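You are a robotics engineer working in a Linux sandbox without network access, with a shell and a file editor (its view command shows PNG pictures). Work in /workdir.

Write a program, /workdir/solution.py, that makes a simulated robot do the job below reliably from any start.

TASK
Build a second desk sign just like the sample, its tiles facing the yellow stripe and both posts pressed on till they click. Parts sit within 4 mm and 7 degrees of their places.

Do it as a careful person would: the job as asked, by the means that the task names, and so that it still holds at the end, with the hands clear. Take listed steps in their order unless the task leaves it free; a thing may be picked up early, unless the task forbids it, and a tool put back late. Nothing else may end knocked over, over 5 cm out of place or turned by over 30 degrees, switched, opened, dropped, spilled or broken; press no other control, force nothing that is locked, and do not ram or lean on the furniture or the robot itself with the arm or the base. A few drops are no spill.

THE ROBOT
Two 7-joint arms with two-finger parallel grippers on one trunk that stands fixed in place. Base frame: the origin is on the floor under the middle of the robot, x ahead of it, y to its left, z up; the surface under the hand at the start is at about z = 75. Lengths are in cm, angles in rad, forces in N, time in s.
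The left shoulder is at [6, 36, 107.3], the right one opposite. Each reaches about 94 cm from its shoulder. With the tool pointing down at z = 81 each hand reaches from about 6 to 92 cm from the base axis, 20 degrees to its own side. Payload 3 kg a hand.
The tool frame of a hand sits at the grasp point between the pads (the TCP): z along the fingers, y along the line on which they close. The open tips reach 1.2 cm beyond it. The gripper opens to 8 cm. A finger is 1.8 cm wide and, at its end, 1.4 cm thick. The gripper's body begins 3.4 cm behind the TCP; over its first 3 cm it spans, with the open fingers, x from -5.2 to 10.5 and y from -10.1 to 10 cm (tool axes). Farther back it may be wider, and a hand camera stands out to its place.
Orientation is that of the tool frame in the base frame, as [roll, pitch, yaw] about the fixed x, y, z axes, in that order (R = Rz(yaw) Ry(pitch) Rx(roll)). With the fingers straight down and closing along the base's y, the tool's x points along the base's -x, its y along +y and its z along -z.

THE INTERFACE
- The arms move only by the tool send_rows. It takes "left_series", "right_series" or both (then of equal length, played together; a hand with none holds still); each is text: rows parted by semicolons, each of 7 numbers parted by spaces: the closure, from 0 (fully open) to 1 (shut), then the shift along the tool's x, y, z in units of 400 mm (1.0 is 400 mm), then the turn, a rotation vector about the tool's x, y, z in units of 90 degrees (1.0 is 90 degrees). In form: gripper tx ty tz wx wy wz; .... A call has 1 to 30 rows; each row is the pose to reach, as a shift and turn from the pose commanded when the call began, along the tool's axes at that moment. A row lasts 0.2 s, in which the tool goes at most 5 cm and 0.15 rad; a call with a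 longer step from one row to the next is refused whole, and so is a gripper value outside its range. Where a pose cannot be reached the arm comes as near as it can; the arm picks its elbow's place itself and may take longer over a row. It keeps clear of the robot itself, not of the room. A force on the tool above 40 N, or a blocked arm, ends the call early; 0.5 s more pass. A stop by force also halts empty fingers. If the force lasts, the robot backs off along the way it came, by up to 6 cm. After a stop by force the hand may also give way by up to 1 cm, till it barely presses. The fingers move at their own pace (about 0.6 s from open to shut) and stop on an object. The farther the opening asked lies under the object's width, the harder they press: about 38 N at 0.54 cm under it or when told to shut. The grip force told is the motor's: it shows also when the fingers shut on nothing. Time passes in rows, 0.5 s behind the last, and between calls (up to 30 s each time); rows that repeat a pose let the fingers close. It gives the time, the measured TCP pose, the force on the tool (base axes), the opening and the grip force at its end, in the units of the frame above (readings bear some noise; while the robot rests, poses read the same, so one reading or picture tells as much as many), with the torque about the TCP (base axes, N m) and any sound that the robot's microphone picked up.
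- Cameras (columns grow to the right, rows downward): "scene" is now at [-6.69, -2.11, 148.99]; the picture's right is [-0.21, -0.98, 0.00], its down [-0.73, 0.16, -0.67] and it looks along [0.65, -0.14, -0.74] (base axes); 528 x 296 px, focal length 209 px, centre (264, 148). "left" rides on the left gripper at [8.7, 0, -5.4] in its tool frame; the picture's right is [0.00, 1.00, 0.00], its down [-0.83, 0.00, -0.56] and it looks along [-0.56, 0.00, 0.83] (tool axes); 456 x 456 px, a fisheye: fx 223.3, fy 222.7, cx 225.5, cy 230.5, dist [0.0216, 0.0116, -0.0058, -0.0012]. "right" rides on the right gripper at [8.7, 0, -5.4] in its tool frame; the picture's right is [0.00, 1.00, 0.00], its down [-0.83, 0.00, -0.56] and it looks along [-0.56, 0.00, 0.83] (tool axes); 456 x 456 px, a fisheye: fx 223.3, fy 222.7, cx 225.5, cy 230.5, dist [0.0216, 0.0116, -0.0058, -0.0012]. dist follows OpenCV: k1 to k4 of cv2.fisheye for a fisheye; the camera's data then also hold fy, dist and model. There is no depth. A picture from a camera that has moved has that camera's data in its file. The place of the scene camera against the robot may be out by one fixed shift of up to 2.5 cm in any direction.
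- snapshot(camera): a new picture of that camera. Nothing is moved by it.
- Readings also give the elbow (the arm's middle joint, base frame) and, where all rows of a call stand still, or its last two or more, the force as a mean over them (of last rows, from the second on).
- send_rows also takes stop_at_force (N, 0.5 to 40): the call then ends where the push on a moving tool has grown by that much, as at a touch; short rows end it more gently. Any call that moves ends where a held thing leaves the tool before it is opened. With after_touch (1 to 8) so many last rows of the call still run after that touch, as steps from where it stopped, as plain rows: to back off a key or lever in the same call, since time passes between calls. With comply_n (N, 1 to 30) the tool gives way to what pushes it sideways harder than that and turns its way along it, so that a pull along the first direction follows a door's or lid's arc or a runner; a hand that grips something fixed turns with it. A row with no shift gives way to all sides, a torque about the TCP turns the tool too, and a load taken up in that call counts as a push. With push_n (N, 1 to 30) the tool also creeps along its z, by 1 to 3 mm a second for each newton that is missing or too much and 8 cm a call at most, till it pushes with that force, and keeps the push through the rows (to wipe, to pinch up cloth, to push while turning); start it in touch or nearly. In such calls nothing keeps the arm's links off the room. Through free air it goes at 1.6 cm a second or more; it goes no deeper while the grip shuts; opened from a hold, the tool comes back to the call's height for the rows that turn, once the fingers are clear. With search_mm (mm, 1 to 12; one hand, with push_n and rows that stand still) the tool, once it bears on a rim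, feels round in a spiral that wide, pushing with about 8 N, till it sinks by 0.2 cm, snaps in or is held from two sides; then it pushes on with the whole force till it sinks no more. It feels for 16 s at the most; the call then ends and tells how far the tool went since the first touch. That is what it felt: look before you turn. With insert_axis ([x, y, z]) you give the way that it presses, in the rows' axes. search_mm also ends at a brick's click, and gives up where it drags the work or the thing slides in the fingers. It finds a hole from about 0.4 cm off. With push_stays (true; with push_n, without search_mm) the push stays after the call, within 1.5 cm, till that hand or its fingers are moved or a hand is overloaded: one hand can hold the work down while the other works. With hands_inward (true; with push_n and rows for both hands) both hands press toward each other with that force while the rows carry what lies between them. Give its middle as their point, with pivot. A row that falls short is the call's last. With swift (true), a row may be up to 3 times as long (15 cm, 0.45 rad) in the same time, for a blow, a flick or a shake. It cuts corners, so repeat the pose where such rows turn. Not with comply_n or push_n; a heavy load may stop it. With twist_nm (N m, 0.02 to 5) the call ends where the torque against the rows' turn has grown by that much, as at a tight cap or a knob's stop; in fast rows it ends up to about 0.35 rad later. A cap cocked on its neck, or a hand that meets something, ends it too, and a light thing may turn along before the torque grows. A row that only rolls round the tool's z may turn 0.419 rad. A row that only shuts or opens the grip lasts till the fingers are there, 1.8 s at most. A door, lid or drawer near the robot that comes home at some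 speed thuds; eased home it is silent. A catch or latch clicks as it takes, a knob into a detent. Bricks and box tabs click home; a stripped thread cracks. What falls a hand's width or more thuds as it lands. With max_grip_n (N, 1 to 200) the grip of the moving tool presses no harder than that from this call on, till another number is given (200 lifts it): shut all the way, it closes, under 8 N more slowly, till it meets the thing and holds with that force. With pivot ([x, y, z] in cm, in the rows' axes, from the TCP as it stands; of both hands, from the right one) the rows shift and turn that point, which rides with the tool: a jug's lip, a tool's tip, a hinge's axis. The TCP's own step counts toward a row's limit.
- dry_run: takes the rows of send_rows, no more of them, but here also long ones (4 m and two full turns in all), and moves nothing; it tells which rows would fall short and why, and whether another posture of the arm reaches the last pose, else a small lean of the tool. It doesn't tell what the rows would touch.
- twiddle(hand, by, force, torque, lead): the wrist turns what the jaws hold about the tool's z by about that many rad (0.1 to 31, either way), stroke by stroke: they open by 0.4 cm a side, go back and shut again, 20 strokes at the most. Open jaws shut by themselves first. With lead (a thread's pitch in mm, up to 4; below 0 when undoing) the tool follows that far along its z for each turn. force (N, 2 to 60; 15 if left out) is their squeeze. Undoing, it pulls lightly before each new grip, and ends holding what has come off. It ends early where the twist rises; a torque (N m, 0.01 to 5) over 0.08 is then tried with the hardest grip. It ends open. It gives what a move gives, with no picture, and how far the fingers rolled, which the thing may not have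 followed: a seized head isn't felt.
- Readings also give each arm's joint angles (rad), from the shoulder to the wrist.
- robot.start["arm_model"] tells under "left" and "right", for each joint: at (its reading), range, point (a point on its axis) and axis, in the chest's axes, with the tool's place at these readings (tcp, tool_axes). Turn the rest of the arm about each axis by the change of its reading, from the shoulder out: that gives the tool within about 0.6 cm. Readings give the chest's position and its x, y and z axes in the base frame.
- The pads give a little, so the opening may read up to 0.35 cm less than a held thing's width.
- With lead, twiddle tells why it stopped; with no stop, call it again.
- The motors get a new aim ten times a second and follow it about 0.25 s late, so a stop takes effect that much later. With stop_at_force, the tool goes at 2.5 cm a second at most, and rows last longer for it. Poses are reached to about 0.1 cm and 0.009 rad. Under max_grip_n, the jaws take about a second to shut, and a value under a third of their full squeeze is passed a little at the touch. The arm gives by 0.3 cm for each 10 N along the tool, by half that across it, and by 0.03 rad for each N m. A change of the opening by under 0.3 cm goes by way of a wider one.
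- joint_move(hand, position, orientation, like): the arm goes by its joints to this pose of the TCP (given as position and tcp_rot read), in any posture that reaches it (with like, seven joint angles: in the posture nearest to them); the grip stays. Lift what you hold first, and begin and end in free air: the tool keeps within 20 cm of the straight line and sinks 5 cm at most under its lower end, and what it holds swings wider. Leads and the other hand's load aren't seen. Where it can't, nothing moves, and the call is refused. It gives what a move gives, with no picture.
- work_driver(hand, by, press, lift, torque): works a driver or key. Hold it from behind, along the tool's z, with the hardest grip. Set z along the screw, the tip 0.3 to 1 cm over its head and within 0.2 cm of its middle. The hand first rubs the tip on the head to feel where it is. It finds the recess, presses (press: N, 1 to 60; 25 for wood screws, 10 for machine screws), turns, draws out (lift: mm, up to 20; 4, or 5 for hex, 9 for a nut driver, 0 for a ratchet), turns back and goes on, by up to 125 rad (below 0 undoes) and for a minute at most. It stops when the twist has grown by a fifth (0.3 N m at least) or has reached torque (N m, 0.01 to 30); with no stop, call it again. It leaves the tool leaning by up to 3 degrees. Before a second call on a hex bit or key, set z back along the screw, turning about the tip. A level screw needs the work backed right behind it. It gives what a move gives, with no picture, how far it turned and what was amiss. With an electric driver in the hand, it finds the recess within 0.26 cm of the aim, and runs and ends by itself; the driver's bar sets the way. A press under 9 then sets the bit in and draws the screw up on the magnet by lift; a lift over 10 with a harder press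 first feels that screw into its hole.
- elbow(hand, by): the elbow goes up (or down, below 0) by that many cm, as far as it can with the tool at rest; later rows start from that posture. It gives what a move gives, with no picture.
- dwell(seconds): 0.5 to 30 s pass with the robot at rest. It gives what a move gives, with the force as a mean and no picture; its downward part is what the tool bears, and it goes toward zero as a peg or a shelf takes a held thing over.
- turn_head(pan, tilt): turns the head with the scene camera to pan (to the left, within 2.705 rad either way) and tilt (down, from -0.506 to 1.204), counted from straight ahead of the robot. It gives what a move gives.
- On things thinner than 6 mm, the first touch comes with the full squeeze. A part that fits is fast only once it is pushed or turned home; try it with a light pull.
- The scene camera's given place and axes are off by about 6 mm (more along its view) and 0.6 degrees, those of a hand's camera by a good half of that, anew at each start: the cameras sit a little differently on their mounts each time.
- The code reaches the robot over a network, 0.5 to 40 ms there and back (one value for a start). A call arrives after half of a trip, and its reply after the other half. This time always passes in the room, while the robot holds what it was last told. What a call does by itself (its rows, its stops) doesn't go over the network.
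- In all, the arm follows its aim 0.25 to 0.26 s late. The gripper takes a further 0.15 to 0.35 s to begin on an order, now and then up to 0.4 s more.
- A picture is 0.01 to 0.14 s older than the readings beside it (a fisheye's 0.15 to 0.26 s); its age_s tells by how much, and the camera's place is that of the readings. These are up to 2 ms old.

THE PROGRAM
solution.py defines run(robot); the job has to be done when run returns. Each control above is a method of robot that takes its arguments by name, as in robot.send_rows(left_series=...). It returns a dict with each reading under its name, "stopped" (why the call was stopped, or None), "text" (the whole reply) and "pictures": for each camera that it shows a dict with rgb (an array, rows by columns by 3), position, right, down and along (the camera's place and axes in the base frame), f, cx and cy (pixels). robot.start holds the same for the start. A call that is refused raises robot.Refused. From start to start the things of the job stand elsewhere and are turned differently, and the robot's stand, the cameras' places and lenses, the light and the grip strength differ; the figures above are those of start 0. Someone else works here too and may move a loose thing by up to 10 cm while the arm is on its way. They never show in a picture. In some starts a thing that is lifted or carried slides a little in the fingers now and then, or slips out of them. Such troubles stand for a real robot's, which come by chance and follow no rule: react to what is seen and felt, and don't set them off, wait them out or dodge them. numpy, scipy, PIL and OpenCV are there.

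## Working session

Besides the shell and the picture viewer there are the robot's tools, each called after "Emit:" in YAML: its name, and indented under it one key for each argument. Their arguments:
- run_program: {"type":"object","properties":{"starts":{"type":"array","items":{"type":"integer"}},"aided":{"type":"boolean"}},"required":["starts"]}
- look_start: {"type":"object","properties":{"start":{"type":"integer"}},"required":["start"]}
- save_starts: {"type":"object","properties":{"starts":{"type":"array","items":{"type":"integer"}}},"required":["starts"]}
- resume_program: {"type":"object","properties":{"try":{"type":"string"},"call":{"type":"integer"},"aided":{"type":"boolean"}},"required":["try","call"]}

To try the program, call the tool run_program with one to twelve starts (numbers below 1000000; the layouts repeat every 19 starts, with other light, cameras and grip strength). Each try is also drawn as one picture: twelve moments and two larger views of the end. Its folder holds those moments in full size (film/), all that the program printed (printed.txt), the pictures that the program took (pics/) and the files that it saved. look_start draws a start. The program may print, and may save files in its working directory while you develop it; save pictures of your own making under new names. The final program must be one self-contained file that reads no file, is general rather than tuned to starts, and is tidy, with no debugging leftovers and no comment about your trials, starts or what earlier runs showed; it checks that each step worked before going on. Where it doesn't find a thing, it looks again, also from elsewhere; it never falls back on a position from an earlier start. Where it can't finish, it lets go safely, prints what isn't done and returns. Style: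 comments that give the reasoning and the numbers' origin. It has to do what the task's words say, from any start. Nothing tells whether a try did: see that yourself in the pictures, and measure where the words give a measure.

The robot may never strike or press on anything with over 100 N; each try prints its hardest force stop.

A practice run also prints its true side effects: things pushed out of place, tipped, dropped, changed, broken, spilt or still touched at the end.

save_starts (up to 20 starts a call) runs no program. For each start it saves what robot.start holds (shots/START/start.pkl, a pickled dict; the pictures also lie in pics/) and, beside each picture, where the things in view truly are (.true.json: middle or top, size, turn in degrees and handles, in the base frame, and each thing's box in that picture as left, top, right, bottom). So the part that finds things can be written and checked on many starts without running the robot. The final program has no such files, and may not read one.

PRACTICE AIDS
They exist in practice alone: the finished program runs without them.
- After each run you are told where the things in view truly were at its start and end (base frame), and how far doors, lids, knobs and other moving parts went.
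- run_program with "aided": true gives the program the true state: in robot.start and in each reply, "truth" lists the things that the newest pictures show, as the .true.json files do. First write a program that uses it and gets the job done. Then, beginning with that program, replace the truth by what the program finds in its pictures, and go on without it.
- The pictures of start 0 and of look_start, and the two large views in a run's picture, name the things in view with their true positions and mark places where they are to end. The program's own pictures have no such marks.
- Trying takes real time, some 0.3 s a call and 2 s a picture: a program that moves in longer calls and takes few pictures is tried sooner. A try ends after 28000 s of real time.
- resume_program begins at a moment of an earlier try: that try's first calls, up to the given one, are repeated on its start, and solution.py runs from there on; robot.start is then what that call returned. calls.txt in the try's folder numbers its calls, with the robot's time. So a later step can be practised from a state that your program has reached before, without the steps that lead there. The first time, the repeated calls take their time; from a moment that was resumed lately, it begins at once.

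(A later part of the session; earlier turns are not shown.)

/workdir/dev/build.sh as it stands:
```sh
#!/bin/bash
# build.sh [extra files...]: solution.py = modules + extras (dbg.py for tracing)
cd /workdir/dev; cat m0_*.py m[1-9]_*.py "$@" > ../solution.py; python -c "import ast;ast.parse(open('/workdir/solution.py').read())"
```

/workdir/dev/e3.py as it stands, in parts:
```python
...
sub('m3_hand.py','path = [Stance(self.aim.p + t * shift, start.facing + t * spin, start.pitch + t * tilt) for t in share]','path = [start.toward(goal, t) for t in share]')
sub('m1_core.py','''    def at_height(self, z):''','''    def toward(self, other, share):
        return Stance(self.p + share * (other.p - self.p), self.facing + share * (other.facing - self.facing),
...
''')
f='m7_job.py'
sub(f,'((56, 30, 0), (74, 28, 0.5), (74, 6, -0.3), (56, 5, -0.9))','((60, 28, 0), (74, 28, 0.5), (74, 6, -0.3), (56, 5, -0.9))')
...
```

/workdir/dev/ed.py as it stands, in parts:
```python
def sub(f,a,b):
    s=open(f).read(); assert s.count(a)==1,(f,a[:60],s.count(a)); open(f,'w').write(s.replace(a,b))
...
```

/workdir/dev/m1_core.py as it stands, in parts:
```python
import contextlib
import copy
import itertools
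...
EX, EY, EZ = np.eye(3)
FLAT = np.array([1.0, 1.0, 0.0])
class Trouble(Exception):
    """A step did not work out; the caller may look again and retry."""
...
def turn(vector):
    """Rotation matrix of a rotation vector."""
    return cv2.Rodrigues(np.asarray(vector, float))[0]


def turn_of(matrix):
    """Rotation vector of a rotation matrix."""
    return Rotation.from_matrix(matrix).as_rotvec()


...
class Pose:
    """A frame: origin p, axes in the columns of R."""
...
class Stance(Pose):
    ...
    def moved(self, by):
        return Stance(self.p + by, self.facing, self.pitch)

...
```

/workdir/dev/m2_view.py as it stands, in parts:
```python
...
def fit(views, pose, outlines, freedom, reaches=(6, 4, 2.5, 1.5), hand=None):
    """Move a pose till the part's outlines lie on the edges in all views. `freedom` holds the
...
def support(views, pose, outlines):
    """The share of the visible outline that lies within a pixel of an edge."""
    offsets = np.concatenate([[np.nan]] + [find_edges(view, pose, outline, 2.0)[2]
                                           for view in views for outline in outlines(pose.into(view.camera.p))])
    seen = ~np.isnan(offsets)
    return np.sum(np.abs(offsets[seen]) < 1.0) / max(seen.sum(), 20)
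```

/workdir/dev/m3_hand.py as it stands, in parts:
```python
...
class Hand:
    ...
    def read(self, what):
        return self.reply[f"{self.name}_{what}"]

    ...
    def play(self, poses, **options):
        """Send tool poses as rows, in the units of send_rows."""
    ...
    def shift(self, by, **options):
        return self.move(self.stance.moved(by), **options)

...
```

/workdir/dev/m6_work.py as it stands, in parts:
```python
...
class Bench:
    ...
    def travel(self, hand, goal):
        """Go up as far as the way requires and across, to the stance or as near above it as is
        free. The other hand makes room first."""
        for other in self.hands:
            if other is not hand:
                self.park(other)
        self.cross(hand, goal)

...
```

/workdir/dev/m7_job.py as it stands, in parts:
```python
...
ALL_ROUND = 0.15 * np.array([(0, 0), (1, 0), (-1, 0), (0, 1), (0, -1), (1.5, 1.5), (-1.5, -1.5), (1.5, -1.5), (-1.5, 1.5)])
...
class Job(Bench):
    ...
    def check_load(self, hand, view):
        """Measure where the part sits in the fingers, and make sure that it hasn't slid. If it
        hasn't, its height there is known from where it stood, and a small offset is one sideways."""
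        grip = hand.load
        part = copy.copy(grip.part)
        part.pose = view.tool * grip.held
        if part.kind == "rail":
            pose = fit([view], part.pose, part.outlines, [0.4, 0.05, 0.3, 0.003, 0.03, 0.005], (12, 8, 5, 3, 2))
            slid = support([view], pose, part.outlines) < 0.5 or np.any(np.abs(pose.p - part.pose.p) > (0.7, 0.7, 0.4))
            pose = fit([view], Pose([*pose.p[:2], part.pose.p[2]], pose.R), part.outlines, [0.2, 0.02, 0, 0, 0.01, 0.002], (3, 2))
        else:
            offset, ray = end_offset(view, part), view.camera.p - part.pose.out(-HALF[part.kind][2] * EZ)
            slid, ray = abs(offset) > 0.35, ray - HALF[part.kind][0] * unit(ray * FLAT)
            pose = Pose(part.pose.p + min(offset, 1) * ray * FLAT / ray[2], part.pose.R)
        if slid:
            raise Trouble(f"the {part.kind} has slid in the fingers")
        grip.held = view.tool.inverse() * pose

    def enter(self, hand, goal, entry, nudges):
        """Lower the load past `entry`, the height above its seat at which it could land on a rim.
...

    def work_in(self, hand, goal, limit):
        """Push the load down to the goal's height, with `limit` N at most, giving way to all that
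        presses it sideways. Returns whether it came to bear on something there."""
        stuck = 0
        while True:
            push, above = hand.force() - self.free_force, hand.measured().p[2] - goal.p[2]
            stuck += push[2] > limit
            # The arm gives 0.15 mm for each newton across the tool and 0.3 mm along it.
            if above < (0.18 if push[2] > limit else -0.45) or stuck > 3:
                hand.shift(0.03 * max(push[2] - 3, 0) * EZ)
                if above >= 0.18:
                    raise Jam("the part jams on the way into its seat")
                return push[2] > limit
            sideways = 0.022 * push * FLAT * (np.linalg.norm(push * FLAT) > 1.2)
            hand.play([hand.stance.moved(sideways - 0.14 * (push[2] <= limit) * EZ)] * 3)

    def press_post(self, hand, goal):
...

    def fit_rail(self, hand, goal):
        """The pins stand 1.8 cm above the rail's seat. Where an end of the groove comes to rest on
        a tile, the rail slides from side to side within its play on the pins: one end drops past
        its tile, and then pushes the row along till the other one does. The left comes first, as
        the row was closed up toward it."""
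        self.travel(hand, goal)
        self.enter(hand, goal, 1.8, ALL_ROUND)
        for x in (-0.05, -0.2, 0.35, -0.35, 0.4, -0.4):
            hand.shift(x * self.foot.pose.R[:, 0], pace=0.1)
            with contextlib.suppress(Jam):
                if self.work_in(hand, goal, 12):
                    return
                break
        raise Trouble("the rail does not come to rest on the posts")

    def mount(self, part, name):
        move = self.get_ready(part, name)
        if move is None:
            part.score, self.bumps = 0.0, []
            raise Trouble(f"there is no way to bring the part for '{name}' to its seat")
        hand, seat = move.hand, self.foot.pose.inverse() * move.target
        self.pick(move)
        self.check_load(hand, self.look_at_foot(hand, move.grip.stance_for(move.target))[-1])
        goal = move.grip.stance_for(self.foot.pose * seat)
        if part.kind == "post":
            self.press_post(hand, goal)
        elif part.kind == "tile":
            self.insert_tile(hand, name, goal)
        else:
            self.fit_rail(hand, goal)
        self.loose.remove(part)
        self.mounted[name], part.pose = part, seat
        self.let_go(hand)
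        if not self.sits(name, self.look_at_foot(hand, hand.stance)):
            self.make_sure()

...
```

```bash
cd /workdir/dev; for d in ../runs/01[679]*; do awk '/pick Move\(mount.* w2.2/{p=$0} /check_load/{c=$0} /enter .* 1.80/{if(p){print FILENAME; print p; print c; print $0; p=""}}' $d/out.txt | sed -E 's/ +/ /g; s/cpu.*//' | cut -c1-150; done; grep -h "work_in" ../runs/017_start{100,104,107,109,111}/out.txt | grep ' 1\.[23][0-9](' | sed -E 's/ +/ /g' | cut -c1-250
```

```text
../runs/016_start78/out.txt
1485.9 pick Move(mount right S[ 71.65 -40.3 77.24] y-65 p0.00 w2.2 o4.0 -> S[57.9 -3.52 82.3 ] y-243 p-0.07 c2.5)
1515.5 = check_load P[-0.05 0.01 0.67] y0.1 
1517.4 enter right S[57.93 -3.62 82.26] y-243 p-0.07 1.80
../runs/016_start79/out.txt
 613.3 pick Move(mount right S[50.62 -3.78 76.5 ] y78 p0.00 w2.2 o4.0 -> S[65.51 -5.69 82.3 ] y85 p-0.00 c1.5)
 630.6 = check_load P[0.07 0.03 0.74] y-179.9 
 632.4 enter right S[65.54 -5.59 82.34] y86 p0.02 1.80
../runs/016_start82/out.txt
 575.5 pick Move(mount right S[ 55.19 -21.07 76.5 ] y-181 p0.00 w2.2 o3.1 -> S[41.41 7.02 82.3 ] y-258 p-0.00 c8.1)
 597.6 = check_load P[-0.87 -0.05 0.84] y179.9 
 599.5 enter right S[41.33 7.24 82.46] y-258 p0.01 1.80
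../runs/017_start100/out.txt
 622.9 pick Move(mount right S[ 55.9 -24.91 77.31] y54 p0.17 w2.2 o4.0 -> S[59.64 5. 82.43] y78 p0.24 c2.1)
 644.7 = check_load P[-0.03 0.03 0.85] y-179.9 
 648.7 enter right S[59.72 5.12 82.43] y79 p0.26 1.80
../runs/017_start104/out.txt
 541.7 pick Move(mount right S[ 64.85 -20.69 77.7 ] y65 p0.00 w2.2 o4.0 -> S[56.96 5.39 82.3 ] y80 p-0.00 c1.6)
 562.5 = check_load P[-0.11 -0. 0.71] y179.9 
 564.3 enter right S[57.01 5.28 82.31] y80 p0.02 1.80
../runs/017_start105/out.txt
 771.8 pick Move(mount left S[ 69.47 -14.34 77.93] y-194 p0.33 w2.2 o4.0 -> S[81.7 8.19 82.53] y-136 p0.33 c5.7)
 802.0 = check_load P[-3.11 -0. -0.01] y-180.0 
 806.3 enter left S[81.66 8.14 82.68] y-136 p0.36 1.80
../runs/017_start107/out.txt
 688.4 pick Move(mount right S[ 64.41 -37.89 77.7 ] y59 p0.00 w2.2 o4.0 -> S[ 60.6 -17.77 82.3 ] y-23 p-0.00 c1.9)
 709.5 = check_load P[0.15 0. 0.75] y-179.9 
 711.4 enter right S[ 60.76 -17.84 82.35] y-23 p0.01 1.80
../runs/017_start109/out.txt
 590.8 pick Move(mount right S[ 69.06 -22.16 76.5 ] y77 p0.00 w2.2 o4.0 -> S[61.28 1.18 82.3 ] y-200 p-0.00 c3.4)
 612.6 = check_load P[0.12 0.04 0.64] y-179.8 
 614.4 enter right S[61.23 1.16 82.24] y-199 p0.02 1.80
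../runs/017_start110/out.txt
1105.0 pick Move(mount right S[45.12 -2.37 76.5 ] y85 p0.00 w2.2 o4.0 -> S[ 57.44 -10.88 82.3 ] y86 p-0.00 c1.5)
1123.9 = check_load P[0.11 0.05 0.62] y-179.7 
1125.8 enter right S[ 57.48 -10.73 82.22] y86 p0.02 1.80
../runs/017_start111/out.txt
1500.5 pick Move(mount right S[ 56.09 -27.73 78.45] y-4 p0.00 w2.2 o4.0 -> S[ 50.2 -10.33 82.3 ] y-12 p-0.00 c1.6)
1519.2 = check_load P[-0.09 -0.02 0.73] y0.0 
1521.0 enter right S[ 50.18 -10.28 82.33] y-12 p0.01 1.80
../runs/017_start99/out.txt
 639.0 pick Move(mount right S[ 68.49 -27.63 77.4 ] y80 p0.00 w2.2 o4.0 -> S[57.75 0.6 82.3 ] y-205 p0.09 c1.9)
 655.4 = check_load P[0.12 0. 0.72] y-179.8 
 658.3 enter right S[57.6 0.65 82.3 ] y-205 p0.12 1.80
../runs/017_start99/out.txt
 819.6 pick Move(mount left S[64. 14.9 76.5] y5 p0.00 w2.2 o4.0 -> S[56.84 0.89 82.3 ] y-25 p-0.00 c1.9)
 837.3 = check_load P[-0.94 -0.01 0.73] y-0.2 
 839.1 enter left S[56.9 0.86 82.34] y-25 p0.01 1.80
../runs/019_start96/out.txt
 896.3 pick Move(mount left S[80. 10.1 76.63] y223 p0.17 w2.2 o4.0 -> S[62.53 8.38 82.43] y-161 p0.17 c4.1)
 917.9 = check_load P[-0.04 -0.01 0.83] y0.0 
 922.1 enter left S[62.42 8.34 82.42] y-161 p0.19 1.80
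../runs/019_start96/out.txt
1103.0 pick Move(mount right S[74.89 -4.93 76.5 ] y-10 p0.00 w2.2 o4.0 -> S[62.52 8.37 82.3 ] y19 p-0.00 c1.8)
1125.0 = check_load P[0.02 0.03 0.65] y0.1 
1128.1 enter right S[62.53 8.38 82.25] y19 p0.01 1.80
```

```bash
cd /workdir/dev; cat ed.py; cat > e_rail.py <<'EOF'
from ed import *
sub('m7_job.py', '''            slid = support([view], pose, part.outlines) < 0.5 or np.any(np.abs(pose.p - part.pose.p) > (0.7, 0.7, 0.4))
            pose = fit([view], Pose([*pose.p[:2], part.pose.p[2]], pose.R), part.outlines, [0.2, 0.02, 0, 0, 0.01, 0.002], (3, 2))
''', '''            slid = support([view], pose, part.outlines) < 0.5 or np.any(np.abs(pose.p - part.pose.p) > (0.7, 0.7, 0.4))
            pose = fit([view], Pose([*pose.p[:2], part.pose.p[2]], pose.R), part.outlines, [0.2, 0.02, 0, 0, 0.01, 0.002], (3, 2))
            # One view tells its tilt to 0.03 rad only; the tilt in which it lay is better known.
            turned = turn_of(part.pose.R.T @ pose.R)
            slid, pose = slid or abs(turned[1]) > 0.065, Pose(pose.p, part.pose.R @ turn(turned * EZ))
''')
sub('m7_job.py', '''    def work_in(self, hand, goal, limit):
        """Push the load down to the goal's height, with `limit` N at most, giving way to all that
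        presses it sideways. Returns whether it came to bear on something there."""''',
'''    def work_in(self, hand, goal, limit, lean=0.0):
        """Push the load down to the goal's height, with `limit` N at most, and sideways with just
        the force `lean`. Returns whether it came to bear on something by 4.5 mm below the goal."""''')
sub('m7_job.py', '''            sideways = 0.022 * push * FLAT * (np.linalg.norm(push * FLAT) > 1.2)
            hand.play([hand.stance.moved(sideways - 0.14 * (push[2] <= limit) * EZ)] * 3)
''', '''            excess = push * FLAT + lean
            sideways = 0.022 * excess * (np.linalg.norm(excess) > 1.2)
            hand.play([hand.stance.moved(sideways - 0.14 * (push[2] <= limit) * EZ)] * 3)
''')
s = open('m7_job.py').read()
a = s.index('    def fit_rail'); b = s.index('    def mount(')
s = s[:a] + '''    def fit_rail(self, hand, goal):
        """The pins stand 1.8 cm above the rail's seat and the tiles 0.8 cm. The groove is no longer
        than the slot, so the rail uses its play on the pins: it leans to the left, toward which the
        row was closed up, till that end is hooked over its tile, and then to the right. 2.5 N is
        less than it takes to drag the foot."""
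        self.travel(hand, goal)
        self.enter(hand, goal, 1.8, ALL_ROUND)
        for side in (-1, 1, -1):
            way = side * self.foot.pose.R[:, 0]
            try:
                hand.shift(0.1 * way, pace=0.1)
                self.work_in(hand, goal.moved(1.05 * EZ), 12, 2.5 * way)
                hand.shift(-0.25 * way, pace=0.1)
                if self.work_in(hand, goal, 12, -2 * way):
                    return
                break
            except Jam:
                hand.shift(0.7 * EZ, pace=0.2)
        raise Trouble("the rail does not come to rest on the posts")

''' + s[b:]
open('m7_job.py', 'w').write(s)
sub('m1_core.py', 'import contextlib\n', '')
EOF
python e_rail.py; grep -n contextlib m*.py; ./build.sh dbg.py; python -c "
for s in range(113,140): print(s, s%19, end=' | ')"
```

```text
def sub(f,a,b):
    s=open(f).read(); assert s.count(a)==1,(f,a[:60],s.count(a)); open(f,'w').write(s.replace(a,b))
def between(f,a,b,new):
    s=open(f).read(); assert s.count(a)==1,(f,a,s.count(a)); i=s.index(a); j=s.index(b,i+1) if b else len(s); open(f,'w').write(s[:i]+new+s[j:])
113 18 | 114 0 | 115 1 | 116 2 | 117 3 | 118 4 | 119 5 | 120 6 | 121 7 | 122 8 | 123 9 | 124 10 | 125 11 | 126 12 | 127 13 | 128 14 | 129 15 | 130 16 | 131 17 | 132 18 | 133 0 | 134 1 | 135 2 | 136 3 | 137 4 | 138 5 | 139 6 | 
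```

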